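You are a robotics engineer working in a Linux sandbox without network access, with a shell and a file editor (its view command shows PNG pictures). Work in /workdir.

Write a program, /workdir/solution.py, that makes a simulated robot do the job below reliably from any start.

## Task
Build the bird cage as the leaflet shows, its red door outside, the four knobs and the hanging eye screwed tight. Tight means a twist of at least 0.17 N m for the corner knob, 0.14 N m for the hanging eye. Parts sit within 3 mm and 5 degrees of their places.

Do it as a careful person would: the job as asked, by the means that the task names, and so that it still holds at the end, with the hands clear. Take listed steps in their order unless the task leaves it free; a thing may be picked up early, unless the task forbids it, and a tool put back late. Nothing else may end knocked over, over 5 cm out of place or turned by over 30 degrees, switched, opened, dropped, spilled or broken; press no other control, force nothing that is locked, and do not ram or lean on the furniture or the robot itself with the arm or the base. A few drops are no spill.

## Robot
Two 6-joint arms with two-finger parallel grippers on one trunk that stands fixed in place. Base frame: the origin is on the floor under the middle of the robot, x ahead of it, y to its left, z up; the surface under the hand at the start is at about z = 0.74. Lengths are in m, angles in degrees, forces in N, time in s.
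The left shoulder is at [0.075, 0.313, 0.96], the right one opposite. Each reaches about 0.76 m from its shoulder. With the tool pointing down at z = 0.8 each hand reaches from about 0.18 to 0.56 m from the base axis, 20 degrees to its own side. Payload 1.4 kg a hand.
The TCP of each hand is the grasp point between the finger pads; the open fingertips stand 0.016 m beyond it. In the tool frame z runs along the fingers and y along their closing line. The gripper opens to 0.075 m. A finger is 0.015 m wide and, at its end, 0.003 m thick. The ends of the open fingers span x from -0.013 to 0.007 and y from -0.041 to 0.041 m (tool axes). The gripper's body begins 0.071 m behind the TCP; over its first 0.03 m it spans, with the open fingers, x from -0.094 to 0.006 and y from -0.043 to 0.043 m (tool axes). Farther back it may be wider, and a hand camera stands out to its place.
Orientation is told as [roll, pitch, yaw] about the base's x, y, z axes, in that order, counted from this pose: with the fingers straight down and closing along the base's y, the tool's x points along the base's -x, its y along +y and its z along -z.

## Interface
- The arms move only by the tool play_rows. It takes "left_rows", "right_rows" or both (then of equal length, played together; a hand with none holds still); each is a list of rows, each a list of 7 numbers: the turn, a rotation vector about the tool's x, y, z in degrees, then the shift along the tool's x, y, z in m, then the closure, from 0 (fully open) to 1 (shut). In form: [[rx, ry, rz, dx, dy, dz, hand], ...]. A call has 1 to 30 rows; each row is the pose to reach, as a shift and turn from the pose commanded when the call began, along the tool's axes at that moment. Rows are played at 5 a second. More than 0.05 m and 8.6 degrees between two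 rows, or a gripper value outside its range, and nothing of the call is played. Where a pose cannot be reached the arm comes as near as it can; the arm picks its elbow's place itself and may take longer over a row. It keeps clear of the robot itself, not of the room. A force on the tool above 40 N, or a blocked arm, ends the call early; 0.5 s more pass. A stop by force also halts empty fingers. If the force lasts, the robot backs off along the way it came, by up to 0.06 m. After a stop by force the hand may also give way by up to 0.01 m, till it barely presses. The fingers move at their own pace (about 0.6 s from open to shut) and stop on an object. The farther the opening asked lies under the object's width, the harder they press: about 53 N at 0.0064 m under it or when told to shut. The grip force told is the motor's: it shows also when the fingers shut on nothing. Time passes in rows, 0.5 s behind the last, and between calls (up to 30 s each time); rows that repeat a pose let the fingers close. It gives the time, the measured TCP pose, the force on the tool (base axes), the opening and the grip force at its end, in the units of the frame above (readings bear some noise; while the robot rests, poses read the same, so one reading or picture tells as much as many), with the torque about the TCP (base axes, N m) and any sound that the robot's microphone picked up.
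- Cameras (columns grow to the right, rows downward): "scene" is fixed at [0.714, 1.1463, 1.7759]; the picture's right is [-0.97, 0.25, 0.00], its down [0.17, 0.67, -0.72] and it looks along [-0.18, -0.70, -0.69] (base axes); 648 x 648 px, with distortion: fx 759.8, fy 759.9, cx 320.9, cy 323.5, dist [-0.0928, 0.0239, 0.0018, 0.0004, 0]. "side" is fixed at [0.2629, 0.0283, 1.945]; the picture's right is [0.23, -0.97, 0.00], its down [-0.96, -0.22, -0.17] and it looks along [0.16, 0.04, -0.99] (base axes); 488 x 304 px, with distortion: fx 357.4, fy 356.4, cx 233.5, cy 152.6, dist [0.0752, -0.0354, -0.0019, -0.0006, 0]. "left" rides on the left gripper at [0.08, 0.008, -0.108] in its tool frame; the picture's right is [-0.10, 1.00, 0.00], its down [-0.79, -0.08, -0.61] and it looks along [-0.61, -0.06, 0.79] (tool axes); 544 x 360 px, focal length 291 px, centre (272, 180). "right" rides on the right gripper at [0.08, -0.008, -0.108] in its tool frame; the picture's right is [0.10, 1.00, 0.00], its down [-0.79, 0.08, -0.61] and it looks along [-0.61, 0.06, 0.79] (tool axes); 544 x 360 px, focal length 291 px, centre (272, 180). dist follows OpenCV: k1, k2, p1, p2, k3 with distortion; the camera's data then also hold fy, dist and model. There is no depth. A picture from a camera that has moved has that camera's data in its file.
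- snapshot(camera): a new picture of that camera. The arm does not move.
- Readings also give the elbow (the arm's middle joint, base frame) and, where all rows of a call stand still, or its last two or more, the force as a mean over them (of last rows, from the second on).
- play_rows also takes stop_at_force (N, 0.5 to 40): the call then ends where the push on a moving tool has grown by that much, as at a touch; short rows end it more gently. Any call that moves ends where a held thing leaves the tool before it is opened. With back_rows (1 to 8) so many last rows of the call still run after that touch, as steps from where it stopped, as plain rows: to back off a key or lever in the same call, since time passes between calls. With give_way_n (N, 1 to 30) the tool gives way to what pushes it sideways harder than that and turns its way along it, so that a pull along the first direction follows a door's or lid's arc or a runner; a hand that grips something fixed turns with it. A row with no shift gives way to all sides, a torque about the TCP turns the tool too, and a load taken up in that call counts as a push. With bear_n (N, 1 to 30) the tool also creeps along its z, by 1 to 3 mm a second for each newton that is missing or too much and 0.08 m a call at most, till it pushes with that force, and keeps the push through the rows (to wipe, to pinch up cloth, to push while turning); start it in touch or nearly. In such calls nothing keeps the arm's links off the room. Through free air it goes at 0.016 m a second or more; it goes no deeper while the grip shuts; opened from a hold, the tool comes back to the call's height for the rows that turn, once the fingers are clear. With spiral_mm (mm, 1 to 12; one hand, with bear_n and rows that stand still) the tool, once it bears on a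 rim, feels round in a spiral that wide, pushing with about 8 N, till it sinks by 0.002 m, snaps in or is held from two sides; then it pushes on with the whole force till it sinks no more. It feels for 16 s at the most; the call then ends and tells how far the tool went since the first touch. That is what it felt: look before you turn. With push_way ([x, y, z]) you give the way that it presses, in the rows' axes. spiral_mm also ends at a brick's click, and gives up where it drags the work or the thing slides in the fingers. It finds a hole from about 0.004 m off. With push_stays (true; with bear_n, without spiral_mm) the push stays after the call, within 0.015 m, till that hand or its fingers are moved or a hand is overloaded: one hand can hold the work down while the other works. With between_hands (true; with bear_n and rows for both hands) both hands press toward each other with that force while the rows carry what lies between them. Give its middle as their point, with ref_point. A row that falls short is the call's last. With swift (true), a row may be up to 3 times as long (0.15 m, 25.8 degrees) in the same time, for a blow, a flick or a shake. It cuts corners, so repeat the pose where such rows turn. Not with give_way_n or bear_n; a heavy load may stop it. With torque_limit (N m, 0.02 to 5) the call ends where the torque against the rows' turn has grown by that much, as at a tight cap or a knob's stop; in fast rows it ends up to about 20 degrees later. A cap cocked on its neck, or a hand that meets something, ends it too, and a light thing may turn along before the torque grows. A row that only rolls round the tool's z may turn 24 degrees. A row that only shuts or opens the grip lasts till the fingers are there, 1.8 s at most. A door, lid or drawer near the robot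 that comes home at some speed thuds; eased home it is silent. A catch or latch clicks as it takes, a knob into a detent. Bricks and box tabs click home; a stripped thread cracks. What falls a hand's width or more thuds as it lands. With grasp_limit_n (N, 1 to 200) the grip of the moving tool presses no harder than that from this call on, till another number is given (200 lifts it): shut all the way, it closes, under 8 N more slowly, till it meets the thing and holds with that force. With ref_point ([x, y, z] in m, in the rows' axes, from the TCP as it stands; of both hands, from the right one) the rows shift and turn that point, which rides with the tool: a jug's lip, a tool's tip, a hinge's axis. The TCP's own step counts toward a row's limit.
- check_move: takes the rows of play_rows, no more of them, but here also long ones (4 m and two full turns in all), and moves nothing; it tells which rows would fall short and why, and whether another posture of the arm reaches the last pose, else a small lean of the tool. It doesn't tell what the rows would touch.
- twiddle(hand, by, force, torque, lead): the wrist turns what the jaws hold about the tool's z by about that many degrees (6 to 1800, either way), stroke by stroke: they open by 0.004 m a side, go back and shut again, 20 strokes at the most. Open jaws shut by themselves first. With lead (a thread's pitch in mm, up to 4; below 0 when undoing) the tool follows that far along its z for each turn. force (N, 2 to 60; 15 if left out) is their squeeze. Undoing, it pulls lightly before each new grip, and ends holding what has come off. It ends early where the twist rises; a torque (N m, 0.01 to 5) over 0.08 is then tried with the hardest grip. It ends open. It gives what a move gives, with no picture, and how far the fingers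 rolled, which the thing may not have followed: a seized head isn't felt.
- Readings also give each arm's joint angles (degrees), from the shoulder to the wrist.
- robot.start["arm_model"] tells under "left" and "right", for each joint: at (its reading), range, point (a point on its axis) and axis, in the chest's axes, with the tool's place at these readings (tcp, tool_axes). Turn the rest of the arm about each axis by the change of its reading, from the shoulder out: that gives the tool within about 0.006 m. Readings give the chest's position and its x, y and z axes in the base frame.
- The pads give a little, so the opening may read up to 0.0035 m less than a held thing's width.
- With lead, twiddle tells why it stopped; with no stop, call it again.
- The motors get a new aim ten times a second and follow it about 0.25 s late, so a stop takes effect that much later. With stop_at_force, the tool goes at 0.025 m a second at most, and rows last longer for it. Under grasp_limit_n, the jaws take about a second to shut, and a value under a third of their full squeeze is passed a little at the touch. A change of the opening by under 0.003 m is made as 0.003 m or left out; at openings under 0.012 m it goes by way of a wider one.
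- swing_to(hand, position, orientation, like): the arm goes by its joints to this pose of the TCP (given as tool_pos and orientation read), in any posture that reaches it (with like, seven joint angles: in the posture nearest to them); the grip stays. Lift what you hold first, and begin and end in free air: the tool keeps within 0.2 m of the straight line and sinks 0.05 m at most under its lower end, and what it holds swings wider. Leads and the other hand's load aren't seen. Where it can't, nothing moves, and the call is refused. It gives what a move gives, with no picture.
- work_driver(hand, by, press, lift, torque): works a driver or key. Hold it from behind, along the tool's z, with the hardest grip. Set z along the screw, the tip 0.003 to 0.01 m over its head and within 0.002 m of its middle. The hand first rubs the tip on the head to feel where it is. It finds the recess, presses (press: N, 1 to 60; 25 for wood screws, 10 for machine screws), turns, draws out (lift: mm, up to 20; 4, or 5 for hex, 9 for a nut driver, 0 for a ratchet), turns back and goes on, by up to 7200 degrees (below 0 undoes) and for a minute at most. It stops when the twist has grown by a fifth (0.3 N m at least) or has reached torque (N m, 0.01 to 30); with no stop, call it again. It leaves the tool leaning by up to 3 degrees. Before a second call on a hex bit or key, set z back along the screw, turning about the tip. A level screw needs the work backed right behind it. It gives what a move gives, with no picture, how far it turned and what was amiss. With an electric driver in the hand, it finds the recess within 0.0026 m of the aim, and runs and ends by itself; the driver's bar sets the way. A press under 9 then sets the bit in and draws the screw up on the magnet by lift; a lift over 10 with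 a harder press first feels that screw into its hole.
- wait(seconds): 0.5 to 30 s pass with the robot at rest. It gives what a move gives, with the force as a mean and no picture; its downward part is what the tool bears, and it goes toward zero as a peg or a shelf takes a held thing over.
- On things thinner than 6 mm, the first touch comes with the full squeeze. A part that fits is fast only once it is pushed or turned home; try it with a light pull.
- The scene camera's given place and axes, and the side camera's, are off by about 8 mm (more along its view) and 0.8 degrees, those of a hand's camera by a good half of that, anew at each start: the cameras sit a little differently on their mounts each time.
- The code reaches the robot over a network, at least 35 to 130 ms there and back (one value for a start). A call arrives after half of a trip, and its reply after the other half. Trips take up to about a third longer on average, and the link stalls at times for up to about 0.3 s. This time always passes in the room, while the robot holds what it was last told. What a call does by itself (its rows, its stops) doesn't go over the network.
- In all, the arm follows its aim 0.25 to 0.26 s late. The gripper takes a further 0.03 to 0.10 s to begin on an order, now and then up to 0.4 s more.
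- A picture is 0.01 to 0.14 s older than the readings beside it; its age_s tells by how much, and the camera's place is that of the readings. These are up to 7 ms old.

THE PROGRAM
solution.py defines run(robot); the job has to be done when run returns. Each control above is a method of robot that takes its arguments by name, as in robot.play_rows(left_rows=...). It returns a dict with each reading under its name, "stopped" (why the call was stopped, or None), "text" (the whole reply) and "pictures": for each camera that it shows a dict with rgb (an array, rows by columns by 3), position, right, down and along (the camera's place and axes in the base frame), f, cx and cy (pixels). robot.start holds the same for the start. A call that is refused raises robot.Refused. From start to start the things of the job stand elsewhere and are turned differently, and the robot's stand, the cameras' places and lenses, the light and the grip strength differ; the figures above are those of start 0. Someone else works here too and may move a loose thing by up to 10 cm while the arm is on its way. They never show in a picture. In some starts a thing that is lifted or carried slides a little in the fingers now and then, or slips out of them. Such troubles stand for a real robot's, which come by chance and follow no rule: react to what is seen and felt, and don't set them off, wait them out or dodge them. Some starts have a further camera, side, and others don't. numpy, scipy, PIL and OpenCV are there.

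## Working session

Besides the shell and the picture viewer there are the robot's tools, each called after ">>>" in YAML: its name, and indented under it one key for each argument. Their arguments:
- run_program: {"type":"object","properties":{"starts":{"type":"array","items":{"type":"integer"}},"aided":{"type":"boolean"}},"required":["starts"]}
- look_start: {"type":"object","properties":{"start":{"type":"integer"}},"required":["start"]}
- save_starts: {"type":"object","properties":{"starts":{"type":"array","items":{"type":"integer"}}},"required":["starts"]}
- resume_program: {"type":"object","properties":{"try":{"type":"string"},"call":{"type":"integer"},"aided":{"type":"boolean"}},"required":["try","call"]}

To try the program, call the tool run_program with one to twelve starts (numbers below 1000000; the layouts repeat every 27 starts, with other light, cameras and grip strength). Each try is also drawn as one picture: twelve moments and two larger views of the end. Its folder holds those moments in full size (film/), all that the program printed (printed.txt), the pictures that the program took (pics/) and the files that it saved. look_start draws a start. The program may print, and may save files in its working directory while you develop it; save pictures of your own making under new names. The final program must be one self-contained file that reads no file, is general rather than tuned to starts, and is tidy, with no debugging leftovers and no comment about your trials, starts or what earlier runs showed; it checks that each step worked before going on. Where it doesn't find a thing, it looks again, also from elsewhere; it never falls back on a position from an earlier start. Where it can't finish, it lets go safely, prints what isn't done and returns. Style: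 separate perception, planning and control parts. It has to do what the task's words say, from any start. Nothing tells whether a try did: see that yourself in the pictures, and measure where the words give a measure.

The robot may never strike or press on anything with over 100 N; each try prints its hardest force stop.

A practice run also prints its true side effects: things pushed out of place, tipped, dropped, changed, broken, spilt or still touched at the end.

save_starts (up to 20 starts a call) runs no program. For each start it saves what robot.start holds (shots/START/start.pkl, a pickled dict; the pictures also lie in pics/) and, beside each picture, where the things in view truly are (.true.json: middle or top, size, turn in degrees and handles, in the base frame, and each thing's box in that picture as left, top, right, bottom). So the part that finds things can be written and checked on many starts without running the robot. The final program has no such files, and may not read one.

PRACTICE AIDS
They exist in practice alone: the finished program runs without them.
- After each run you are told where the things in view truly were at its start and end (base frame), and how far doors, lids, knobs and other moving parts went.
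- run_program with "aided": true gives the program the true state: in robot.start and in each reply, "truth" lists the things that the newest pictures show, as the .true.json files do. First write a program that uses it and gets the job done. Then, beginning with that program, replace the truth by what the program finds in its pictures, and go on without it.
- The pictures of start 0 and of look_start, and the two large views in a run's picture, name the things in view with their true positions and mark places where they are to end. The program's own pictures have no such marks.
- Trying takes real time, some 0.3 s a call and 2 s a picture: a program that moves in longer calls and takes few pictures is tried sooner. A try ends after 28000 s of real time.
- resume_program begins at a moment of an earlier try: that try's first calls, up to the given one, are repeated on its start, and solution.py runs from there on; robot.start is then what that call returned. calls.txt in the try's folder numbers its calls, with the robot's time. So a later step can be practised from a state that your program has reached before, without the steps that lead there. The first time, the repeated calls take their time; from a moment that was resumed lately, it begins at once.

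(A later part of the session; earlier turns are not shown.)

```bash
cd /workdir; cat src/l_job.py; cat src/g_find.py
```

```text
# ---------------------------------------------------------------------------- the job

RANK = {"knob": 1, "short": -3, "cup": 1, "perch": 1}


class Builder(Fitter):
    """Builds the cage in the order of the leaflet."""

    def __init__(self, robot):
        super().__init__(robot)
        self.done = []

    def loose_parts(self):
        parts = [thing for thing in self.world.known() if thing.parent is self.world.room and thing.kind.pinches and thing.name != "base"]
        return sorted(parts, key=lambda thing: thing.kind.radius)

    def in_the_way(self, spot):
        space = Space([(CAGE, spot)])
        return [thing for thing in self.loose_parts()
                if space.gaps(carried(thing.kind, thing.pose())[None, :, :3], thing.kind.balls[:, 3])[0] < 0.012]

    def choose_spot(self):
        """A place for the cage that both arms reach, with little in the way."""
        x = max(0.40, self.things["table"].pose()[0, 3] - 0.27)
        most = min(self.things["rack"].pose()[1, 3] - 0.265, 0.03)
        return min((flat_pose(x, y, CAGE_YAW) for y in np.linspace(min(most, -0.01), most, 5)),
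                   key=lambda T: sum(0.5 + 10 * thing.kind.radius for thing in self.in_the_way(T)) + 20 * abs(T[1, 3]))

    def gather(self):
        """Fetches, as far as it can be done now, the parts that the cage would shut in."""
        for thing in self.loose_parts():
            if abs(thing.middle()[1]) < 0.25 and not self.planner.in_reach(thing, thing.pose()):
                with contextlib.suppress(Trouble):
                    self.persist(self.put_aside, thing, tries=3)

    def clear_spot(self, spot):
        """Takes away what lies where the cage is to stand; the tray goes into the base if there is no other room for it."""
        for thing in self.in_the_way(spot):
            with contextlib.suppress(Trouble):
                self.persist(self.put_aside, thing, tries=2)
        for thing in self.in_the_way(spot):
            self.persist(self.build_in if thing.name == "tray" else self.put_aside, thing)

    def place_base(self, base, spot):
        """Carries the base to its spot, with a hand on each of two rods."""
        holds, way = self.planner.carriage(base, [spot @ twin for twin in base.kind.twins])
        for hand, grasp in holds:
            self.approach(base, hand, lambda: base.pose() @ grasp.tool, grasp.opening)
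        if not all([grasp.fills(self.rig.shut(hand, grasp.force)) for hand, grasp in holds]):
            raise Trouble("a hand missed the base")
        try:
            for start, end in zip((base.pose(), *way[1:-1]), way[1:-1]):
                self.rig.bear(holds, start, end, 0.014)
        finally:
            hand, grasp = holds[0]
            over = self.tools[hand].pose() @ inv(grasp.tool) if self.rig.reply["stopped"] else way[-2]
            base.reset(self.world.room, flat_pose(*over[:2, 3], yaw_of(over)), spread((5, 5, 0.1), (0.05, 0.05, 3)))
            self.rig.bear(holds, over, shifted(base.pose(), -0.002 * EZ), 0.008)
            for hand, grasp in holds:
                self.rig.open(hand, grasp.opening)
        for hand, grasp in holds:
            self.let_go(hand, grasp.opening)
        for hand in HANDS:
            self.confirm(hand, base)
        base.local = base.kind.nearest_twin(base.local, spot)
        miss = gap(base.pose(), spot)
        log("base", mm(miss), tru(self, base))
        if np.linalg.norm(miss[:2]) > 0.02 or abs(miss[5]) > 8 * DEG:
            raise Trouble("the base has not come to its place")

    def empty_seats(self, thing):
        """The seats for a part's kind that no other part has taken, the farthest from the left arm first."""
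        base, kind = self.things["base"], thing.name.split()[0]
        taken = [one.local[:2, 3] for one in self.world.all(kind) if one.parent is base and one is not thing]
        seats = [seat for seat in SEATS[kind] if all(np.linalg.norm(seat[:2, 3] - place) > 0.02 for place in taken)]
        return sorted(seats, key=lambda seat: -np.linalg.norm((base.pose() @ seat)[:2, 3] - (0.06, 0.3)))

    def build_in(self, thing):
        """Fits a part to an empty seat of its kind."""
        kind, seats = thing.name.split()[0], self.empty_seats(thing)
        self.fit(thing, self.things["doorway" if kind == "door" else "base"], seats, WAYS[kind],
                 [RANK.get(kind, 3) * rank for rank in range(len(seats))])

    def screw_on(self, thing):
        self.build_in(thing)
        seat = min(self.empty_seats(thing), key=lambda seat: np.linalg.norm(seat[:3, 3] - thing.local[:3, 3]))
        self.tighten(thing, seat)

    def park(self, doorway):
        """Lays the doorway on the short panels' empty holders, where it no longer hides the long panel."""
        self.bring(doorway, [Site(self.things["rack"].pose() @ local, 0.03, "rack") for local in SHELF])

    def steps(self):
        """The steps after the base, in their order."""
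        every, knobs = self.world.all, sorted(self.world.all("knob"), key=lambda knob: -abs(knob.middle()[1]))
        return ([(self.build_in, thing) for kind in ("tray", "cup", "perch", "post", "short") for thing in every(kind)]
                + [(self.park, self.things["doorway"])]
                + [(self.build_in, self.things[name]) for name in ("long", "doorway", "door", "roof")]
                + [(self.screw_on, thing) for thing in knobs + every("eye")])

    def lay_out(self):
        """Makes room for the cage, and puts its base there."""
        spot = self.choose_spot()
        self.planner.reserved = [(CAGE, spot)]
        log("site", spot[:2, 3], [t.name for t in self.in_the_way(spot)])
        self.gather()
        self.clear_spot(spot)
        self.persist(self.place_base, self.things["base"], spot)
        self.gather()

    def assemble(self):
        for step, thing in self.steps():
            if (step, thing) not in self.done:
                self.persist(step, thing)
                self.done.append((step, thing))

    def undone(self):
        return [thing.name for step, thing in self.steps() if step != self.park and (step, thing) not in self.done]

    def stand_back(self):
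        """Sets down what the hands still hold, and takes them clear of the work."""
        for hand in HANDS:
            thing = self.world.held(hand)
            with contextlib.suppress(Trouble):
                if thing:
                    self.persist(self.put_aside, thing, tries=2)
        for hand in HANDS * 2:
            try:
                self.go_home(hand)
            except Trouble:
                with contextlib.suppress(Trouble):
                    self.withdraw(hand)


def run(robot):
    builder = Builder(robot)
    try:
        builder.survey(robot.start)
        checkpoint(builder, "survey")
        builder.lay_out()
        builder.assemble()
        print("The cage is built; its knobs and its eye are tight.")
    except Trouble as trouble:
        print(f"Stopped because {trouble}. Not in place or not tight: {', '.join(builder.undone())}.")
    builder.stand_back()


# ---------------------------------------------------------------------------- perception: finding things

def likeness(tones, material):
    """The probability density of tones under a material."""
    x, y = unit(TONES[material, 1:] - GREY)
    scaled = (tones - TONES[material]) @ (np.array([(1, 0, 0), (0, x, -y), (0, y, x)]) / TONE_SPREADS[material])
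    return np.exp(-0.5 * (scaled ** 2).sum(-1)) / (15.7 * TONE_SPREADS[material].prod())


class Chart:
    """How much better each material explains each pixel than the things that are known do."""

    def __init__(self, picture, into, things):
        self.picture, self.into = picture, into
        self.placed = [(thing.kind.shape, into @ thing.pose()) for thing in things]
        shown, self.depth = np.zeros_like(picture.sight, np.uint8), np.full_like(picture.sight, 9)
        if things:
            shown, self.depth = Tracer(picture, self.placed).render()
        tones = tone(picture.smooth)
        v, u = np.mgrid[:picture.height:4, :picture.width:4].reshape(2, -1)
        ahead = (np.abs(self.hits(u, v, TABLE_Z)[:, :2] - (0.6, 0)) < (0.25, 0.45)).all(1)
        bare = (shown[v, u] == TABLE) | ahead & (shown[v, u] == UNKNOWN)
        cast, sample = np.zeros(3), tones[v, u][bare & (picture.sight[v, u] > 50)]
        for _ in range(4):
            weights = likeness(sample - cast, TABLE)
            cast = weights @ (sample - TONES[TABLE]) * (0.4, 0.7, 0.7) / (weights.sum() + 2000)
        tones -= cast
        expected = 0
        for material in np.unique(shown):
            expected = np.maximum(expected, likeness(tones, material) * cv2.dilate(np.uint8(shown == material), np.ones((3, 3))))
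        self.gain = np.array([np.float16(np.log((likeness(tones, material) + 0.4) / (expected + 0.4))) for material in range(len(TONES))])
        self.gain[:, (shown == PAPER) | (picture.sight < 50)] = 0

    def hits(self, u, v, height):
        """Where the rays of pixels meet a level plane."""
        camera = inv(self.into)
        rays = self.picture.rays(np.column_stack([u, v])) @ camera[:3, :3].T
        return camera[:3, 3] + rays * ((height - camera[2, 3]) / np.minimum(rays[:, 2], -0.05))[:, None]

    def shows(self, middle, radius):
        """Whether the picture shows some of a ball."""
        points = apply(self.into, middle + CORNERS * radius / 2)
        return self.picture.shows(self.picture.project(points), points[:, 2]).any()

    def score(self, kind, poses, count):
        """How well each of the poses explains the picture's colours."""
        chosen = np.linspace(0, len(kind.points) - 1, count).astype(int)
        poses = self.into @ poses
        turn = poses[:, :3, :3].transpose(0, 2, 1)
        points = kind.points[chosen] @ turn + poses[:, None, :3, 3]
        depth = np.maximum(points[..., 2], 0.03)
        area = np.maximum(-(kind.normals[chosen] @ turn * points).sum(2), 0) / depth ** 3
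        u, v = np.rint(self.picture.project(points)).astype(int).transpose(2, 0, 1)
        inside = (u >= 0) & (v >= 0) & (u < self.picture.width) & (v < self.picture.height)
        u, v = u * inside, v * inside
        gain = self.gain[kind.materials[chosen], v, u] * (inside & (depth < self.depth[v, u] + 0.01))
        pixels = area.sum(1) * kind.area * len(kind.points) / count * self.picture.f ** 2
        return (gain * area).sum(1) / (area.sum(1) + 1e-9) * np.log1p(pixels / 100) / 3

    def support(self, kind, T, rng):
        """The best support that the picture's edges give to a pose near T, weighted by their number, and that pose."""
        if not self.shows(apply(T, kind.middle), kind.radius):
            return 0.0, T
        slip, tip = 2 + 60 * kind.radius, 0.5 if kind.radius > 0.05 else 5
        carry = twice(self.into[:3, :3]) @ lever(-T[:3, :3] @ kind.middle)
        reach = np.clip(2.5 * slip * MM * self.picture.f / np.linalg.norm(apply(self.into @ T, kind.middle)), 5, 30)
        guess, evidence = fit_body(lambda U: Marks(self.picture, self.placed + [(kind.shape, U)], [len(self.placed)]),
                                   self.into @ T, carry @ spread((slip, slip, 2), (tip, tip, 8)) @ carry.T, reach, rng)
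        if evidence is None:
            return 0.0, T
        return (evidence.support - SUPPORTED) * math.log1p(evidence.count / 20), inv(self.into) @ nudge(guess, evidence.move)


class Finder:
    """Searches pictures for things that lie at unknown places."""

    def __init__(self, world):
        self.world, self.rng = world, world.rng

    def charts(self, pictures):
        return [Chart(picture, inv(picture.place if picture.name in HANDS else picture.camera.pose()), self.world.known())
                for picture in pictures]

    def align(self, picture):
        """Learns roughly, from the colours in a hand's picture, how its camera stands to the things."""
        world, gain = self.world, np.clip(Chart(picture, inv(picture.place), []).gain, -1, 1.5)
        materials, depths = Tracer(picture, world.placed(picture, world.known())).render()
        v, u = np.nonzero((materials != UNKNOWN) & (picture.sight > 50))
        odds = np.where(materials[v, u] == TABLE, 0.2, 1.0)
        if (odds == 1).sum() < 1500:
            return
        v, u = np.stack([v, u])[:, self.rng.choice(len(u), 900, p=odds / odds.sum())]
        materials, points = materials[v, u], picture.rays(np.column_stack([u, v])) * depths[v, u, None]
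        T, slopes = world.things["table"].seen_from(picture.camera)
        expected, moves = slopes @ world.belief.cov @ slopes.T, np.zeros((1, 6))
        for size in (1.3, 0.6, 0.35, 0.2, 0.1):
            jitter = size * self.rng.multivariate_normal(np.zeros(6), expected, 500)
            moves = np.vstack([moves, moves[self.rng.integers(len(moves), size=500)] + jitter])
            pixels = picture.project(points + moves[:, None, :3] + np.cross(moves[:, None, 3:], points - T[:3, 3]))
            shown = picture.shows(pixels.reshape(-1, 2), 50).reshape(len(moves), -1)
            u, v = np.rint(pixels).astype(int).transpose(2, 0, 1) * shown
            scores = np.where(shown, gain[materials, v, u], 0.6).mean(1, dtype=float)
            moves = moves[np.argsort((moves @ np.linalg.inv(expected) * moves).sum(1) - 200 * scores)[:12]]
        points = points[materials != TABLE]
        rates = np.vstack([lever(point - T[:3, 3])[:2] * picture.f / point[2] for point in points])
        sharpness = rates.T @ rates / len(points) / 4 ** 2
        log("   align", mm(moves[0]), scores.max().round(2))
        world.belief.learn(slopes, sharpness, sharpness @ moves.mean(0))

    def ground(self, points, kind):
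        """The height of the table, of the rack or of the base under points; long things lie on the base's rails."""
        height = np.full(points.shape[:-1], TABLE_Z)
        for name, top in (("rack", 0.008), ("base", 0.0234 if kind.radius > 0.06 else 0.015)):
            thing = self.world.things[name]
            if thing.known and kind.radius < 0.13:
                shape = thing.kind.shape
                height[(np.abs(apply(inv(thing.pose()), points) - shape.centre[0]) < shape.half[0])[..., :2].all(-1)] += top
        return height

    def lay(self, kind, rests, places):
        """Poses of a kind at rest, from rows of x, y and yaw."""
        poses = np.tile(np.eye(4), (len(places), 1, 1))
        poses[:, :3, :3], poses[:, :2, 3] = turns(2, places[:, 2]), places[:, :2]
        poses[:, 2, 3] = self.ground(poses[:, :3, 3], kind)
        return poses @ np.array(kind.rests)[rests]

    def guesses(self, kind, chart, count):
        """Rests and places that put a point of the kind on a pixel of that point's colour."""
        material = np.bincount(kind.materials, (kind.normals[:, 2] > 0.5) + 0.3).argmax()
        odds = np.maximum(chart.gain[material].ravel().astype(float) - 0.7, 0) ** 2 + 1e-9
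        v, u = np.divmod(self.rng.choice(len(odds), count, p=odds / odds.sum()), chart.picture.width)
        rests, yaw = self.rng.integers(len(kind.rests), size=count), self.rng.uniform(-math.pi, math.pi, count)
        rest = np.array(kind.rests)[rests]
        spot = kind.points[self.rng.choice(np.flatnonzero(kind.materials == material), count)]
        spot = np.einsum("nij,nj->ni", turns(2, yaw), np.einsum("nij,nj->ni", rest[:, :3, :3], spot) + rest[:, :3, 3])
        return rests, np.column_stack([(chart.hits(u, v, TABLE_Z + spot[:, 2]) - spot)[:, :2], yaw])

    def search(self, kind, charts, allowed, around=None):
        """The likeliest resting poses of a kind with their scores: one at each of several places, or several around one."""
        def score(rests, places, count):
            poses = self.lay(kind, rests, places)
            return sum(chart.score(kind, poses, count) for chart in charts) - 99.0 * ~allowed(places)

        if around is None:
            rests, places = map(np.concatenate, zip(*(self.guesses(kind, chart, 16000 // len(charts)) for chart in charts)))
        else:
            rests = self.rng.integers(len(kind.rests), size=1500)
            places = np.column_stack([self.rng.normal(around[:2], kind.radius / 5, (1500, 2)), self.rng.uniform(-math.pi, math.pi, 1500)])
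        chosen = self.rng.permutation(np.flatnonzero(allowed(places)))[:5000]
        rests, places, found = rests[chosen], places[chosen], []
        scores = score(rests, places, 60)
        while len(found) < 6 and scores.max(initial=-99) > -50:
            best = scores.argmax()
            rest, cloud = rests[best], places[best:best + 1]
            for size in (0.2, 0.12, 0.07, 0.04, 0.025):
                jitter = self.rng.normal(size=(120, 3)) * size * (kind.radius, kind.radius, 1.6)
                cloud = np.vstack([cloud, cloud[self.rng.integers(len(cloud), size=120)] + jitter])
                merits = score(np.full(len(cloud), rest), cloud, 240)
                cloud = cloud[np.argsort(-merits)[:8]]
            T = self.lay(kind, [rest], cloud[:1])[0]
            supports, fitted = zip(*(chart.support(kind, T, self.rng) for chart in charts))
            U = fitted[np.argmax(supports)]
            cloud[0] = (*apply(U, kind.middle)[:2], cloud[0, 2] + gap(U, T)[5])
            found.append((merits.max() + 4 * sum(supports), self.lay(kind, [rest], cloud[:1])[0]))
            period = 2 * math.pi / len(kind.twins) if kind.rests[rest][2, 2] > 0.99 else 2 * math.pi
            for centre in (places[best], cloud[0]):
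                scores[np.linalg.norm(places[:, :2] - centre[:2], axis=1) < min(kind.radius, 0.05) if around is None else
                       (rests == rest) & (np.abs(wrap(places[:, 2] - centre[2], period)) < 35 * DEG)] = -99
        return sorted(found, key=lambda pair: -pair[0])

    def on_table(self, places):
        """Whether places are on the table, and not under the leaflet, whose drawings look like the parts."""
        table, leaflet = self.world.things["table"], self.world.things["leaflet"]
        if not table.known:
            return (places[:, 0] > 0.2) & (places[:, 0] < 0.95) & (np.abs(places[:, 1]) < 0.8)
        x, y, _ = apply(inv(leaflet.pose()), places * (1, 1, 0)).T
        covered = leaflet.known & (x > -0.008) & (np.abs(y) < leaflet.kind.shape.hi[1] + 0.06)
        return (np.abs(apply(inv(table.pose()), places * (1, 1, 0))) < table.kind.shape.hi)[:, :2].all(1) & ~covered

    def best(self, thing, charts, near=None, within=0.15, askew=math.pi, looks=None):
        """The best score and pose for a thing on the table, clear of the others of its size."""
        others = [one.middle()[:2] for one in self.world.known() if one is not thing and one.parent is self.world.room
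                  and 0.6 < one.kind.radius / thing.kind.radius < 1.6 and one.kind.radius < 0.05]

        def allowed(places):
            ok = self.on_table(places) & (np.abs(wrap(places[:, 2])) <= askew)
            for middle in others:
                ok &= np.linalg.norm(places[:, :2] - middle, axis=1) > 0.018
            return ok if near is None else ok & (np.linalg.norm(places[:, :2] - near[:2], axis=1) < within)

        kind = looks or thing.kind
        found = self.search(kind, charts, allowed)
        for score, T in found[:2]:
            middle = apply(T, kind.middle)
            showing = [chart for chart in charts if chart.shows(middle, kind.radius)]
            found += self.search(kind, showing, allowed, middle) if showing and score > 0.4 * found[0][0] else []
        found = [(score, T) for score, T in found if self.has_room(thing, T)]
        for T in filter(lambda T: allowed(T[None, :3, 3] * (1, 1, 0))[0], self.berths(thing)):
            found.append((sum(chart.score(thing.kind, T[None], 240)[0] + 4 * chart.support(thing.kind, T, self.rng)[0] for chart in charts), T))
        return max(found, key=lambda pair: pair[0], default=(-math.inf, None))

    def has_room(self, thing, T):
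        """Whether a thing at the pose T would not lie deep inside another part."""
        points = apply(T, thing.kind.points[::5])
        return all(np.mean(one.kind.shape.distance(apply(inv(one.pose()), points)) < -0.002) < 0.03
                   for one in self.world.known() if one.kind.pinches and thing not in one.line())

    def berths(self, thing):
        """The empty places that a thing may have fallen into: in the rack, in the cage and where it was picked up."""
        things, kind = self.world.things, thing.name.split()[0]
        rack, target = things["rack"], things["doorway" if kind == "door" else "base"]
        poses = [rack.pose() @ local for name, local in SLOTS.items() if rack.known and name.split()[0] == kind]
        if thing.grasp:
            poses += [thing.source] + [target.pose() @ pose(WAYS[kind].thread * EZ) @ seat for seat in SEATS[kind]]
        others = [one.pose()[:3, 3] for one in self.world.all(kind) if one.known]
        return [T for T in poses if all(np.linalg.norm(T[:3, 3] - place) > 0.015 for place in others)]

    def settle(self, thing, T):
        """Notes that a thing has been found at about the pose T."""
        small = thing.kind.radius < 0.05
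        thing.reset(self.world.room, thing.kind.nearest_twin(T, thing.pose()), spread((0, 0, 0.1), 0.05))
        raised = self.ground(T[None, :3, 3], thing.kind)[0] > TABLE_Z
        thing.loosen(spread((4, 4, 1.5), (5, 5, 12)) if small else spread((12, 12, 3 * raised), (2 * raised, 2 * raised, 3)), thing.kind.middle)
        thing.known, thing.misses = True, 0

    def find(self, things, pictures, least=1.0, **where):
        """Finds lost things in pictures, the plainest first; gives those that it does not find."""
        lost = list(things)
        for thing in lost:
            thing.known = False
        while lost:
            charts, found = self.charts(pictures), []
            firsts = {thing.kind: thing for thing in reversed(lost)}.values()
            for (score, T), thing in sorted(((self.best(thing, charts, **where), thing) for thing in firsts), key=lambda one: -one[0][0]):
                if score > least and all(np.linalg.norm(apply(T, thing.kind.middle) - one.middle())
                                         > min(one.kind.radius, thing.kind.radius) for one in found):
                    self.settle(thing, T)
                    log("   score", thing.name, round(score, 1), (thing.middle() * 1000).round(), round(tilt_of(T) / DEG))
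                    found.append(thing)
            if not found:
                break
            lost, charts = [thing for thing in lost if thing not in found], None
        return lost
```

```bash
cd /workdir; cat src/k_fit.py; sed -n 1,264p src/e_kit.py | head -c 17000
```

```text
# ---------------------------------------------------------------------------- control: putting in and screwing on

class Fitter(Worker):
    """Puts the parts into their seats, and screws them tight."""

    def mind_cage(self, picture):
        """Has the fixed camera look for the cage if a hand's picture that should show it does not."""
        self.track_cage(picture)
        base, supports = self.things["base"], picture.supports
        seen = [supports[one] for one in self.world.family(base) if one in supports and one.kind.radius > 0.06]
        if seen and max(seen) < 1.3 * SUPPORTED and np.mean(seen) < SUPPORTED:
            self.confirm("scene", base)
            raise Trouble("the cage does not show where it was thought to be")

    def watch(self, thing, target, poses):
        """Sends the free hand to where its camera best shows a held thing and what it goes into."""
        hand, idle = thing.parent.hand, other(thing.parent.hand)
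        space = self.planner.space(arm=hand, poses=self.tools[hand].arm.inverse(np.array(poses)))
        for distances in ((0.12, 0.26 + thing.kind.radius), (0.25, 0.45)):
            q, cameras = self.planner.views(idle, thing.pose()[:3, 3], distances, space, 6000, 200)
            if len(q) > 5:
                break
        chosen = self.world.rng.permutation(len(q))[:30]
        doubts = [self.world.foresee(idle, q[i], cameras[i], thing, self.world.family(target)) for i in chosen]
        log("views", len(q), np.sort(doubts)[:5] * 1000)
        for i in chosen[np.argsort(doubts)[:3]]:
            corners = self.planner.path(idle, q[i])
            if corners is not None:
                self.rig.travel(idle, corners)
                return

    def locate(self, thing, target, poses):
        """Looks from side to side until it is known well enough where a held part is over its target."""
        hand = thing.parent.hand
        for _ in range(3):
            self.watch(thing, target, poses)
            self.mind_cage(self.regard(other(hand), thing))
            self.regard(hand, thing)
            log("  doubt", round(self.world.doubt(thing, target) * 1000, 2))
            if self.world.doubt(thing, target) < 0.0007:
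                break

    def insert(self, thing, target, seat, way):
        """Lowers a held part into a seat on a target, probing round the seat if it does not go in at once, and leaves it there."""
        tool, hand, mouth = thing.parent, thing.parent.hand, way.mouth
        trim, probe, planned = 0.8 * self.rig.sag(hand), np.zeros(3), target.pose() @ seat @ inv(thing.local)

        def goal(height, share=0.0):
            if astray(target.pose() @ seat @ inv(thing.local), planned, 0.014, (7 if thing.kind.radius > 0.05 else 15) * DEG):
                raise Trouble(f"the {thing.name} or its seat has moved")
            return target.pose() @ pose(height * EZ + share * way.aside + probe) @ seat @ inv(thing.local)

        def offset():
            return gap(inv(target.pose()) @ thing.pose(), seat)

        def height():
            tool.strain(0.3 * DEG)
            self.jostle()
            thing.loosen(spread((0.5, 0.1, 0.5), 1), thing.grasp.centre)
            for camera in (other(hand), hand):
                self.regard(camera, thing)
            log("  seen", mm(offset()))
            return offset()[2]

        self.make_room(hand, [goal(way.thread), goal(mouth)])
        poses = [goal(z) for z in np.linspace(way.thread, mouth + way.headroom, 5)]
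        self.watch(thing, target, poses)
        self.mind_cage(self.regard(other(hand), thing))
        log("top", mm(offset()), trim / DEG)
        for attempt in range(9):
            above = mouth + 0.04 * thing.kind.radius + (0.0045 if attempt else 0.008)
            probe[:] = rot_z(2.4 * attempt) @ EX * 0.0007 * math.sqrt(max(attempt - 1, 0))
            self.rig.swoop(hand, goal(mouth + HEADROOM, 0.6), goal(above, 0.3), goal(above, 0.3), trim)
            trim += self.rig.miss(hand, goal(above, 0.3), 0.005) / (1.3 + attempt / 2)
            log("hover", mm(offset()))
            if attempt % 3 == 0:
                self.locate(thing, target, poses)
            else:
                self.regard(other(hand), thing)
            log("  seen", mm(offset()))
            self.rig.swoop(hand, goal(mouth + HEADROOM, 0.3), goal(mouth + 0.005), goal(mouth - 0.006), trim)
            log("down", mm(offset()))
            if height() < max(mouth - 0.003, (mouth + way.thread) / 2):
                break
            tool.strain(0.3 * DEG)
        else:
            raise Trouble(f"the {thing.name} does not go in")
        for beyond in (0.002, 0.008):
            self.rig.glide(hand, goal(way.thread - beyond), 0.008, trim)
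            log("bottom", mm(offset()), self.rig.reply[f"{hand}_contact_force"])
            if height() < way.thread + min(0.0045, (mouth - way.thread) / 2):
                break
        thing.attach(target)
        self.let_go(hand, thing.grasp.opening)
        self.judge(thing, pose(way.thread * EZ) @ seat)
        log("  left", mm(offset()), tru(self, thing))

    def judge(self, thing, seat):
        """Learns from both hands' pictures whether a part that has been let go has sunk to its seat or has stuck where it was."""
        self.jostle()
        pictures = [self.look(hand, [one for one in self.world.known() if one is not thing]) for hand in HANDS]
        saved, outcomes = self.world.belief.save(), []
        for local in [seat] + [thing.local] * int(gap(thing.local, seat)[2] > 0.002):
            self.world.belief.restore(saved)
            thing.reset(thing.parent, local, spread((0.7, 0.7, 0.8 if thing.kind.swings else 0.4), (0.6, 0.6, 1.5)))
            supports = [support for picture in pictures for support in self.world.observe(picture, [thing]).values()]
            level = self.world.profile(pictures, thing, EZ, np.zeros(1))[0]
            outcomes.append((sum(supports) + level, max(supports, default=1), self.world.belief.save()))
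        log("  judge", [np.round(one[:2], 2) for one in outcomes])
        _, support, estimate = max(outcomes, key=lambda outcome: outcome[0])
        self.world.belief.restore(estimate)
        if support < 0.7 * SUPPORTED:
            self.world.lose(thing)
            raise Trouble(f"the {thing.name} is not in its seat")

    def seated(self, thing, target, seats, way):
        """Whether a part that no hand holds is down in one of the seats."""
        local = inv(target.pose()) @ thing.pose()
        return not isinstance(thing.parent, Tool) and any(
            np.linalg.norm(local[:2, 3] - seat[:2, 3]) < 0.004 and local[2, 3] - seat[2, 3] < way.thread + 0.0035
            and tilt_of(local) < (12 if way.thread else 4) * DEG for seat in seats)

    def fit(self, thing, target, seats, way, liking=None):
        """Takes a part to one of the given seats on a target and puts it in."""
        if not self.seated(thing, target, seats, way):
            turns_ = [pose(R=rot_z(k * 15 * DEG)) for k in range(24)] if way.thread else thing.kind.twins[::len(thing.kind.twins) // 8 or 1]
            choices = [seat @ turn for seat in seats for turn in turns_]
            goals = [self.planner.site(thing, target.pose() @ pose(way.thread * EZ) @ seat, way.mouth - way.thread + way.headroom,
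                                       target.pose()[:3, :3] @ way.aside) for seat in choices]
            site = self.bring(thing, goals, np.repeat(liking, len(turns_)) if liking else 0.0)
            checkpoint(self, "over")
            self.insert(thing, target, next(seat for seat, goal in zip(choices, goals) if goal is site), way)
            if not self.seated(thing, target, seats, way):
                raise Trouble(f"the {thing.name} is not down in its seat")
        thing.attach(target)

    def tighten(self, thing, seat):
        """Screws a part that sits on its thread down to its seat, until it twice running takes more than the twist asked."""
        firm, ring = 0, thing.kind is KINDS["eye"]
        for bout in range(9 if ring else 1):
            firm = self.screw(thing, seat, firm, ring and bout > 0 and thing.local[2, 3] - seat[2, 3] < 0.003)
            if firm == 2:
                break
        self.jostle()
        thing.loosen(spread((0.3, 0.3, 1.5), 1))
        for hand in HANDS:
            self.look(hand)
        log("  screwed", firm, mm(gap(thing.local, seat)))
        if firm < 2 or thing.local[2, 3] - seat[2, 3] > 0.0035:
            raise Trouble(f"the {thing.name} does not come tight on its seat")

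    def screw(self, thing, seat, firm, by_faces):
        """Turns a part stroke by stroke with one hand, and counts on how many strokes in a row have met the twist asked.

        A ring that runs free is taken by its faces and across its rim in turn; only its faces take a real twist."""
        base, kind, ring = self.things["base"], thing.name.split()[0], thing.kind is KINDS["eye"]
        (hand, grasp), start, swing = self.planner.strokes(thing, base.pose() @ seat, yaw_of(thing.local) if by_faces else None)
        log("strokes", hand, round(tilt_of(grasp.tool @ pose(R=TOOL_DOWN)) / DEG), start / DEG, swing / DEG)
        tool, trim, idle = self.tools[hand], np.zeros(6), [0.07]

        def place(angle):
            local = pose((*(thing.local[:2, 3] + seat[:2, 3]) / 2, max(thing.local[2, 3], seat[2, 3])), rot_z(angle))
            return base.pose() @ local @ grasp.tool

        def arc(a, b, step):
            return [place(angle) for angle in a + (b - a) * ramped(int(abs(b - a) / step) + 3)]

        def grip_angle():
            """The angle nearest to the stroke's start at which the pads meet the part squarely."""
            if by_faces:
                return start - wrap(start - yaw_of(thing.local), math.pi)
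            return start - (start - yaw_of(thing.local) + 12 * DEG) % (math.pi / 2) + 12 * DEG if ring else start

        def reached():
            return start - swing / 2 + wrap(yaw_of(inv(base.pose()) @ tool.pose() @ inv(grasp.tool)) - start + swing / 2)

        self.go_home(other(hand))
        self.approach(thing, hand, lambda: place(grip_angle()), grasp.opening)
        for stroke in range(int(8 * 2 * math.pi / swing)):
            first, force, twist = grip_angle(), SCREW_GRIPS[kind], TWISTS[kind]
            end, pace = min(start - swing, first - 10 * DEG), (3 if firm or by_faces else 7) * DEG
            stopped = self.rig.stroke(hand, 0, force, arc(first, end, pace), trim, torque_limit=twist) or ""
            torque, across = self.rig.reply[f"{hand}_wrist_torque"][2], ring and (tool.opening > 0.024 or "left the tool" in stopped)
            met = "torque" in stopped or torque > np.median(idle) + 1.3 * twist or bool(across and stopped)
            if stopped and not met or not (across or grasp.fills(tool.opening) or ring and tool.opening > grasp.width):
                self.let_go(hand, grasp.opening)
                raise Trouble(f"the {hand} hand has lost the {thing.name}")
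            firm, idle = firm + 1 if met and not across else 0, idle + [torque] * (not met)
            log(" stroke", stroke, round(tool.opening * 1000, 1), round((first - reached()) / DEG), round(torque, 2), firm,
                mm(gap(tool.pose(), place(reached()))), self.rig.reply[f"{hand}_contact_force"])
            if firm == 1:
                self.rig.stroke(hand, 0, force, arc(reached(), max(reached() - 15 * DEG, end - 5 * DEG), 3 * DEG), trim)
                log("   extra", self.rig.reply[f"{hand}_wrist_torque"][2])
            sunk = PITCH * (first - reached()) / (2 * math.pi)
            thing.local = pose(thing.local[:3, 3] - sunk * EZ, rot_z(reached() + across * math.pi / 2))
            thing.loosen(spread((0.1, 0.1, 0.3), (0.3, 0.3, 15 if met else 5)))
            if firm == 2 or by_faces or ring and met:
                break
            if self.rig.stroke(hand, grasp.opening, 200, arc(reached(), grip_angle(), 8 * DEG), trim):
                raise Trouble(f"the {hand} hand has met something at the {thing.name}")
            trim += 0.3 * self.rig.miss(hand, place(grip_angle()))
            if ring or stroke % 3 == 0:
                self.jostle()
                self.look(hand)
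                log("     ", mm(gap(thing.local, seat)))
        self.let_go(hand, grasp.opening)
        self.look(hand)
        return firm


# ---------------------------------------------------------------------------- geometry: the kit

PAIR = (-1, 1)
QUADRANTS = tuple(itertools.product(PAIR, PAIR))


def base_shape():
    shape = Shape().box((-115, 115), (-85, 85), (2.5, 15), WOOD, bevel=2.5).box((-105, 105), (-75, 75), (0, 2.5), WOOD, edges=False)
    for k in PAIR:
        shape.box((-89.7, 89.7), (60 * k, 80.2 * k), (15, 23.4), WOOD, bevel=1.5)
        shape.box((89.7 * k, 110 * k), (-59.7, 59.7), (15, 23.4), WOOD, bevel=1.5)
    for k, j in QUADRANTS:
        shape.tube((100 * k, 70 * j, 15), (100 * k, 70 * j, 196), 2.1, BRASS, rims=False)
    return shape


def tray_shape():
    shape = Shape().box((-85.8, 85.8), (-55.8, 55.8), (0, 4.5), GREEN)
    for k in PAIR:
        shape.box((-89, 89), (55.8 * k, 59 * k), (0, 16.4), GREEN).box((85.8 * k, 89 * k), (-55.8, 55.8), (0, 16.4), GREEN)
        shape.tube((28 * k, 22 * k, 4.5), (28 * k, 22 * k, 26), 9.7, GREEN, 6.6)
        shape.tube((60 * k, -31 * k, 4.5), (60 * k, -31 * k, 11.1), 20.1, GREEN, 16.9)
    return shape


def cup_shape():
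    return Shape().tube((0, 0, 0), (0, 0, 30), 16, YELLOW, 13.7).tube((0, 0, 0), (0, 0, 2), 13.7, YELLOW, edges=False)


def perch_shape():
    return Shape().tube((0, 0, 0), (0, 0, 73), 5, CANE).tube((-30, 0, 73), (30, 0, 73), 6, CANE)


def post_shape():
    shape = Shape().box((-6.5, 6.5), (-6.5, 6.5), (0, 160), DARK)
    for k, j in QUADRANTS:
        shape.box((3.3 * k, 10 * k), (3.3 * j, 10 * j), (0, 160), DARK, bevel=1.5)
    return shape


def bar_places(count):
    return (np.arange(count) - (count - 1) / 2) * 12.06


def panel_shape(half, bars, gateway=0.0):
    shape, inner = Shape(), half - 8.3
    for k in PAIR:
        shape.box((inner * k, half * k), (-3, 3), (0, 151.4), WOOD)
    for z in ((0, 11.3), (74.5, 79.7), (138, 151.4)):
        shape.box((-inner, inner), (-3, 3), z, WOOD)
    for x in bar_places(bars):
        shape.tube((x, 0, 79.7 if abs(x) < gateway else 11.3), (x, 0, 138), 1.3, CANE, rims=False, edges=False)
    return shape


def doorway_shape():
    shape = panel_shape(93, 13, 30).box((-27.2, 27.2), (-11.3, -3), (1, 11.2), WOOD)
    for k in PAIR:
        shape.box((22.3 * k, 30.7 * k), (-3, 3), (11.3, 74.5), WOOD)
        shape.box((27.2 * k, 32 * k), (-8.9, -3), (1, 61), WOOD).box((22 * k, 32 * k), (-11.3, -8.9), (1, 61), WOOD)
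    return shape


def door_shape():
    shape = Shape().box((-19, 19), (-2.1, 2.1), (0, 8.2), RED).box((-19, 19), (-2.1, 2.1), (50, 66), RED)
    for k in PAIR:
        shape.box((19 * k, 26 * k), (-2.1, 2.1), (0, 66), RED)
    for x in (-9.5, 0, 9.5):
        shape.tube((x, 0, 8.2), (x, 0, 50), 1.3, CANE, rims=False)
    return shape.box((-6.8, 6.8), (-22, -2.1), (52, 65), RED)


def roof_shape():
    shape = Shape().box((-51.3, 51.3), (-7.5, 7.5), (36.6, 53), WOOD).tube((0, 0, 53), (0, 0, 63), 2.1, BRASS, rims=False)
    for k in PAIR:
        shape.box((-115, 115), (58 * k, 85 * k), (0, 7.3), WOOD).box((88 * k, 115 * k), (-58, 58), (0, 7.3), WOOD)
        for share in np.linspace(-1, 1, 13):
            shape.tube((81 * share, 60 * k, 7), (48 * share, 6 * k, 38), 1.4, CANE, rims=False, edges=False)
        for share in np.linspace(-1, 1, 8):
            shape.tube((90 * k, 48 * share, 7), (50 * k, 5 * share, 38), 1.4, CANE, rims=False, edges=False)
    for k, j in QUADRANTS:
        shape.tube((100 * k, 70 * j, 7.3), (100 * k, 70 * j, 7.35), 3.1, HOLE)
    return shape


def knob_shape():
    shape = Shape().tube((0, 0, 0), (0, 0, 15.2), 12, DARK).tube((0, 0, 15.2), (0, 0, 17.7), 9, DARK, edges=False)
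    return shape.tube((0, 0, 17.7), (0, 0, 24), 4.5, DARK, edges=False).ball((0, 0, 24.5), 5.6, DARK)


def eye_shape():
    shape = Shape().tube((0, 0, 0), (0, 0, 9.5), 10, BRASS).tube((0, 0, 9.5), (0, 0, 12.5), 6.5, BRASS, edges=False)
    angles = np.arange(17) * math.pi / 8
    ring = np.stack([14.3 * np.sin(angles), 0 * angles, 28.3 + 14.3 * np.cos(angles)], 1)
    for a, b in zip(ring, ring[1:]):
        shape.tube(a, b, 2.1, BRASS, rims=False)
    return shape


def rack_shape():
    """The rack, seen from the long panel's slot."""
    shape = Shape().box((-290.6, 30), (-110.3, 185.8), (0, 8), PINE)
    for (x, half), (k, j) in itertools.product(((0, 93), (-60, 93), (-120, 63), (-180, 63)), QUADRANTS):
        shape.box((x + 3.7 * j, x + 10.5 * j), ((half - 9.5) * k, (half + 2) * k), (8, 48), PINE)
    for x in (-120, -200):
        shape.tube((x, 148, 8), (x, 148, 24.3), 12.2, PINE, 6.4)
    for y in (85, 28.3, -28.3, -85):
        shape.tube((-250, y, 8), (-250, y, 48), 2, BRASS, edges=False)
    for k, j in QUADRANTS:
        shape.box((2.9 * j - 20, 9.7 * j - 20), (146.2 + 16.5 * k, 146.2 + 28 * k), (8, 32), PINE)
    return shape


def table_shape():
    return Shape().box((-350, 350), (-600, 600), (-25, 0), TABLE)


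def leaflet_shape():
    return Shape().box((0, 306), (-211, 211), (-1, 0), PAPER, rot_y(-60 * DEG))


def pinch(centre, across, width, cost=0.0, force=53, gaps=(30, 12), flat=True, depths=(0, 5, 10)):
    """A place to hold a part (mm): where the pads meet it, their closing line, the gaps to come in with, how far beyond the TCP."""
    return np.array(centre, float) * MM, unit(across), width * MM, cost, force, np.array(gaps) * MM, flat, np.array(depths) * MM


def around(count):
    return [(math.cos(a), math.sin(a), 0) for a in np.arange(count) * math.pi / count]


def panel_pinches(half, bars):
    rails = [pinch((x, 0, 144), EY, 6, abs(x) / 60, gaps=(24, 14)) for x in np.linspace(12 - half, half - 12, 7)]
    stiles = [pinch(((half - 5) * k, 0, z), EY, 6, 1.5, gaps=(24, 14)) for k in PAIR for z in (130, 77)]
    span = 3 if bars % 2 else 4
    return rails + stiles + [pinch((0, 0, z), EX, 12.06 * (span - 1) + 2.6, 2.0, 30, (5,), False) for z in (122, 104)]


class Grasp:
    """The tool's pose in a part's frame, with the pinch that it makes."""

    def __init__(self, tool, hold, opening, cost):
        self.tool, self.opening, self.cost = tool, min(opening, FULL_OPENING), cost
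        self.centre, self.across, self.width, _, self.force, _, self.flat, *_ = self.hold = hold

    def fills(self, opening):
        """Whether the part is between fingers that are shut to this opening."""
        return max(self.width - 0.0045, self.width / 4) < opening < self.width + 0.003


Hold = collections.namedtuple("Hold", "hand grasp")


class Kind:
    """A sort of part: its shape, its symmetry, the ways it can lie and be held, the strokes to screw it by, the leans it rights."""

    def __init__(self, shape, folds=1, ups=(EZ,), stands=0, pinches=(), swings=(), leans=()):
        self.shape, self.pinches, self.swings, self.leans = shape.done(), pinches, swings, leans
        self.twins = [pose(R=rot_z(2 * math.pi * k / folds)) for k in range(folds)]
        self.middle = (shape.lo + shape.hi) / 2
        self.radius = np.linalg.norm(shape.hi - shape.lo) / 2
        self.points, self.normals, self.materials, self.area = shape.skin(1500, np.random.default_rng(0))
        self.rests = [self.resting(align(up, EZ)) for up in ups]
        self.stands = self.rests[:stands]

    def resting(self, R):
        """The pose in which the part, turned by R, lies on the plane z = 0 with its middle over the origin."""
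        return pose(-(R @ self.middle) * (1, 1, 0) - (self.points @ R[2]).min() * EZ, R)

    def balls(self):
        return self.shape.cover(min(0.015, self.radius / 2.5))

    def grasps(self):
        """Every pinch from every side from which the hand gets at it without touching the part."""
        hand, found = Kinematics("left"), []
        for hold in self.pinches:
            centre, across, width, cost, _, gaps, _, depths = hold
            palm = hand.balls[hand.link == 6]
            balls = np.vstack([hand.fingers(width + gaps[-1]), hand.fingers(width + 0.004), palm + (0, 0, 0, 0.004),
                               palm * (1, -1, 1, 1) + (0, 0, 0, 0.004)])
            for angle, flip, depth in itertools.product(np.arange(24) * 15 * DEG, PAIR, depths):
                tool = pose(centre, align(EY, across * flip) @ rot_y(angle)) @ pose(-depth * EZ)
                if (self.shape.distance(apply(tool, balls[:, :3])) > balls[:, 3]).all():
                    found += [Grasp(tool, hold, width + slack, cost + 30 * abs(depth - 0.003) + 25 * (gaps[0] - slack))
                              for slack in gaps]
        return found

    def nearest_twin(self, T, other):
        """Of the poses that look the same as T, the one that is turned least from another."""
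        return max((T @ twin for twin in self.twins), key=lambda U: np.trace(U[:3, :3].T @ other[:3, :3]))


FLAT, LEANS = (EY, -EY), (0, 12, 20, 20, 26)
KINDS = {
    "table": Kind(table_shape()),
    "leaflet": Kind(leaflet_shape()),
    "rack": Kind(rack_shape()),
    "base": Kind(base_shape(), 2, stands=1, pinches=[
        pinch((100 * k, 70 * j, z), across, 4.2, flat=False, gaps=(26,), depths=(2,))
        for k, j in QUADRANTS for z in (70, 110, 150) for across in around(8)]),
    "tray": Kind(tray_shape(), 2, stands=1, pinches=[
        pinch((28 * k, 22 * k, 19), across, 19.4, flat=False, gaps=(22,), depths=(0, 4, 7))
        for k in PAIR for across in around(12)]),
    "cup": Kind(cup_shape(), 24, (EZ, EX), 1, [pinch((0, 0, 21), across, 32, 0, 18, (26, 12), False)
                                                   for across in around(12)]),
    "perch": Kind(perch_shape(), 2, (EZ, *FLAT), pinches=[
        pinch((0, 0, 73), EY, 12, gaps=(24, 12)), pinch((0, 0, 73), EX, 60, 0.3, gaps=(15,))] + [
        pinch((0, 0, 52), across, 10, 0.6, flat=False, gaps=(24, 12)) for across in around(6)]),
    "post": Kind(post_shape(), 4, (EZ, EX), pinches=[
        pinch((0, 0, z), across, width, cost + (width > 20), flat=width == 20, gaps=(24, 13))
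        for z, cost in ((80, 0.4), (105, 0), (125, 0.1), (145, 1.5)) for across, width in zip(around(4), (20, 28.3) * 2)]),
    "short": Kind(panel_shape(63, 8), 2, (EZ, EY), pinches=panel_pinches(63, 8)),
    "long": Kind(panel_shape(93, 13), 2, (EZ, EY), pinches=panel_pinches(93, 13)),
    "doorway": Kind(doorway_shape(), 1, (EZ, EY, (0, -1, 0.1)), pinches=panel_pinches(93, 13)),
    "door": Kind(door_shape(), 1, ((0, math.sin(69 * DEG), math.cos(69 * DEG)), *FLAT), 1, [
        pinch((0, -14, 59), EX, 14, gaps=(22, 12))] + [pinch((0, 0, z), EX, 52, 0.4, 35, (20, 12)) for z in (14, 33, 56)] + [
        pinch((x, 0, z), EY, 4, 0.8, gaps=(20,)) for x, z in ((0, 5), (-21, 33), (21, 33), (-18, 58), (18, 58))],
        leans=(0, 0, 15, 25, 35)),
    "roof": Kind(roof_shape(), 2, stands=1, pinches=[pinch((x, 0, 47), EY, 15, abs(x) / 60, gaps=(20,)) for x in (-24, 0, 24)] + [
        pinch((0, 0, 60.5), across, 4.8, 2.0, flat=False, gaps=(20,)) for across in around(6)]),
    "knob": Kind(knob_shape(), 24, (EZ, EX), 2, [
        pinch((0, 0, 9), across, 23.6, flat=False, gaps=(22, 13, 7), depths=(7, 10.5)) for across in around(12)], range(30, 151, 10), LEANS),
    "eye": Kind(eye_shape(), 2, (EZ, (0, 1, -0.2)), 2, [
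        pinch((0, 0, 28.3), EY, 4.2, gaps=(42, 22), depths=(0,)),
        pinch((0, 0, 28.3), EX, 32.8, 1.5, flat=False, gaps=(22, 12), depths=(0, 5))] + [
        pinch((0, 0, 5), across, 20, 0.3, flat=False, gaps=(22, 13, 7), depths=(7, 10.5)) for across in around(12)], (90,), LEANS),
}


def slot(x, y, z, yaw=0):
    return flat_pose(x * MM, y * MM, yaw * DEG, z * MM)


# Where the rack keeps its parts.
SLOTS = {"long": slot(0, 0, 8, -90), "doorway": slot(-60, 0, 8, -90), "short 1": slot(-180, 0, 8, -90), "short 2": slot(-120, 0, 8, -90),
         "perch 1": slot(-200, 148, 8, -90), "perch 2": slot(-120, 148, 8, -90), "post 1": slot(-250, -85, 8),
         "post 2": slot(-250, -28.3, 8), "post 3": slot(-250, 28.3, 8), "post 4": slot(-250, 85, 8)}
TABLE_FROM_RACK = slot(5, -265, 0)
SHELF = [slot(-150, 0, 51, yaw) @ pose(R=rot_x(-90 * DEG)) @ pose(-0.075 * EZ) for yaw in (0, 180)]
FULL_RACK = Kind(functools.reduce(lambda shape, name: shape.include(KINDS[name.split()[0]].shape, SLOTS[name]), SLOTS, rack_shape()))
# Where the parts belong: in the base's frame, with the doorway on its -y side; the door in the doorway's frame.
SEATS = {"tray": [slot(0, 0, 15)], "cup": [slot(60 * k, -31 * k, 19) for k in PAIR],
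         "perch": [slot(28 * k, 22 * k, 19, 90) for k in PAIR], "post": [slot(100 * k, 70 * j, 15) for k, j in QUADRANTS],
         "short": [slot(100 * k, 0, 23, 90) for k in PAIR], "long": [slot(0, 70, 23)], "doorway": [slot(0, -70, 23)],
         "door": [slot(0, -5.9, 11.2)], "roof": [slot(0, 0, 175)], "eye": [slot(0, 0, 228)],
         "knob": [slot(100 * k, 70 * j, 182.3) for k, j in QUADRANTS]}
# A part's way into its seat: the heights above it where its guide and its thread begin, the side that it comes from, and how far
# over its guide it is clear of the cage.
HEADROOM = 0.03
Way = collections.namedtuple("Way", "mouth thread aside headroom", defaults=(0.0, np.zeros(3), HEADROOM))
WAYS = {"tray": Way(0.0084), "cup": Way(0.0071), "perch": Way(0.022), "post": Way(0.181), "door": Way(0.0498, aside=-0.015 * EY),
        "roof": Way(0.021), "knob": Way(0.0137, 0.0065), "eye": Way(0.010, 0.006),
        **dict.fromkeys(("short", "long", "doorway"), Way(0.152, headroom=0.045))}
TWISTS, SCREW_GRIPS, PITCH = {"knob": 0.17, "eye": 0.14}, {"knob": 28, "eye": 22}, 0.001
CAGE, CAGE_YAW = Shape().box((-115, 115), (-85, 85), (0, 215), WOOD).done(), -110 * DEG
# The table's block with the walls behind it, in the table's frame; the robot's stand; all that may stand on the table.
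SURROUNDS = (Shape().box((-350, 350), (-600, 600), (-700, -25), TABLE).box((350, 450), (-900, 900), (-700, 900), TABLE)
             .box((-900, 450), (-700, -600), (-700, 900), TABLE).done())
STAND = (Shape().box((-130, 160), (-460, 460), (0, 860), BLACK).tube((-50, 0, 0), (-50, 0, 1900), 50, BLACK)
         .tube((60, 300, 0), (60, 300, 895), 58, BLACK).tube((60, -300, 0), (60, -300, 895), 58, BLACK).done())
UNSEEN = Shape().box((240, 1000), (-900, 900), (0, 945), TABLE).box((700, 1000), (-900, 900), (0, 1030), TABLE).done()
```

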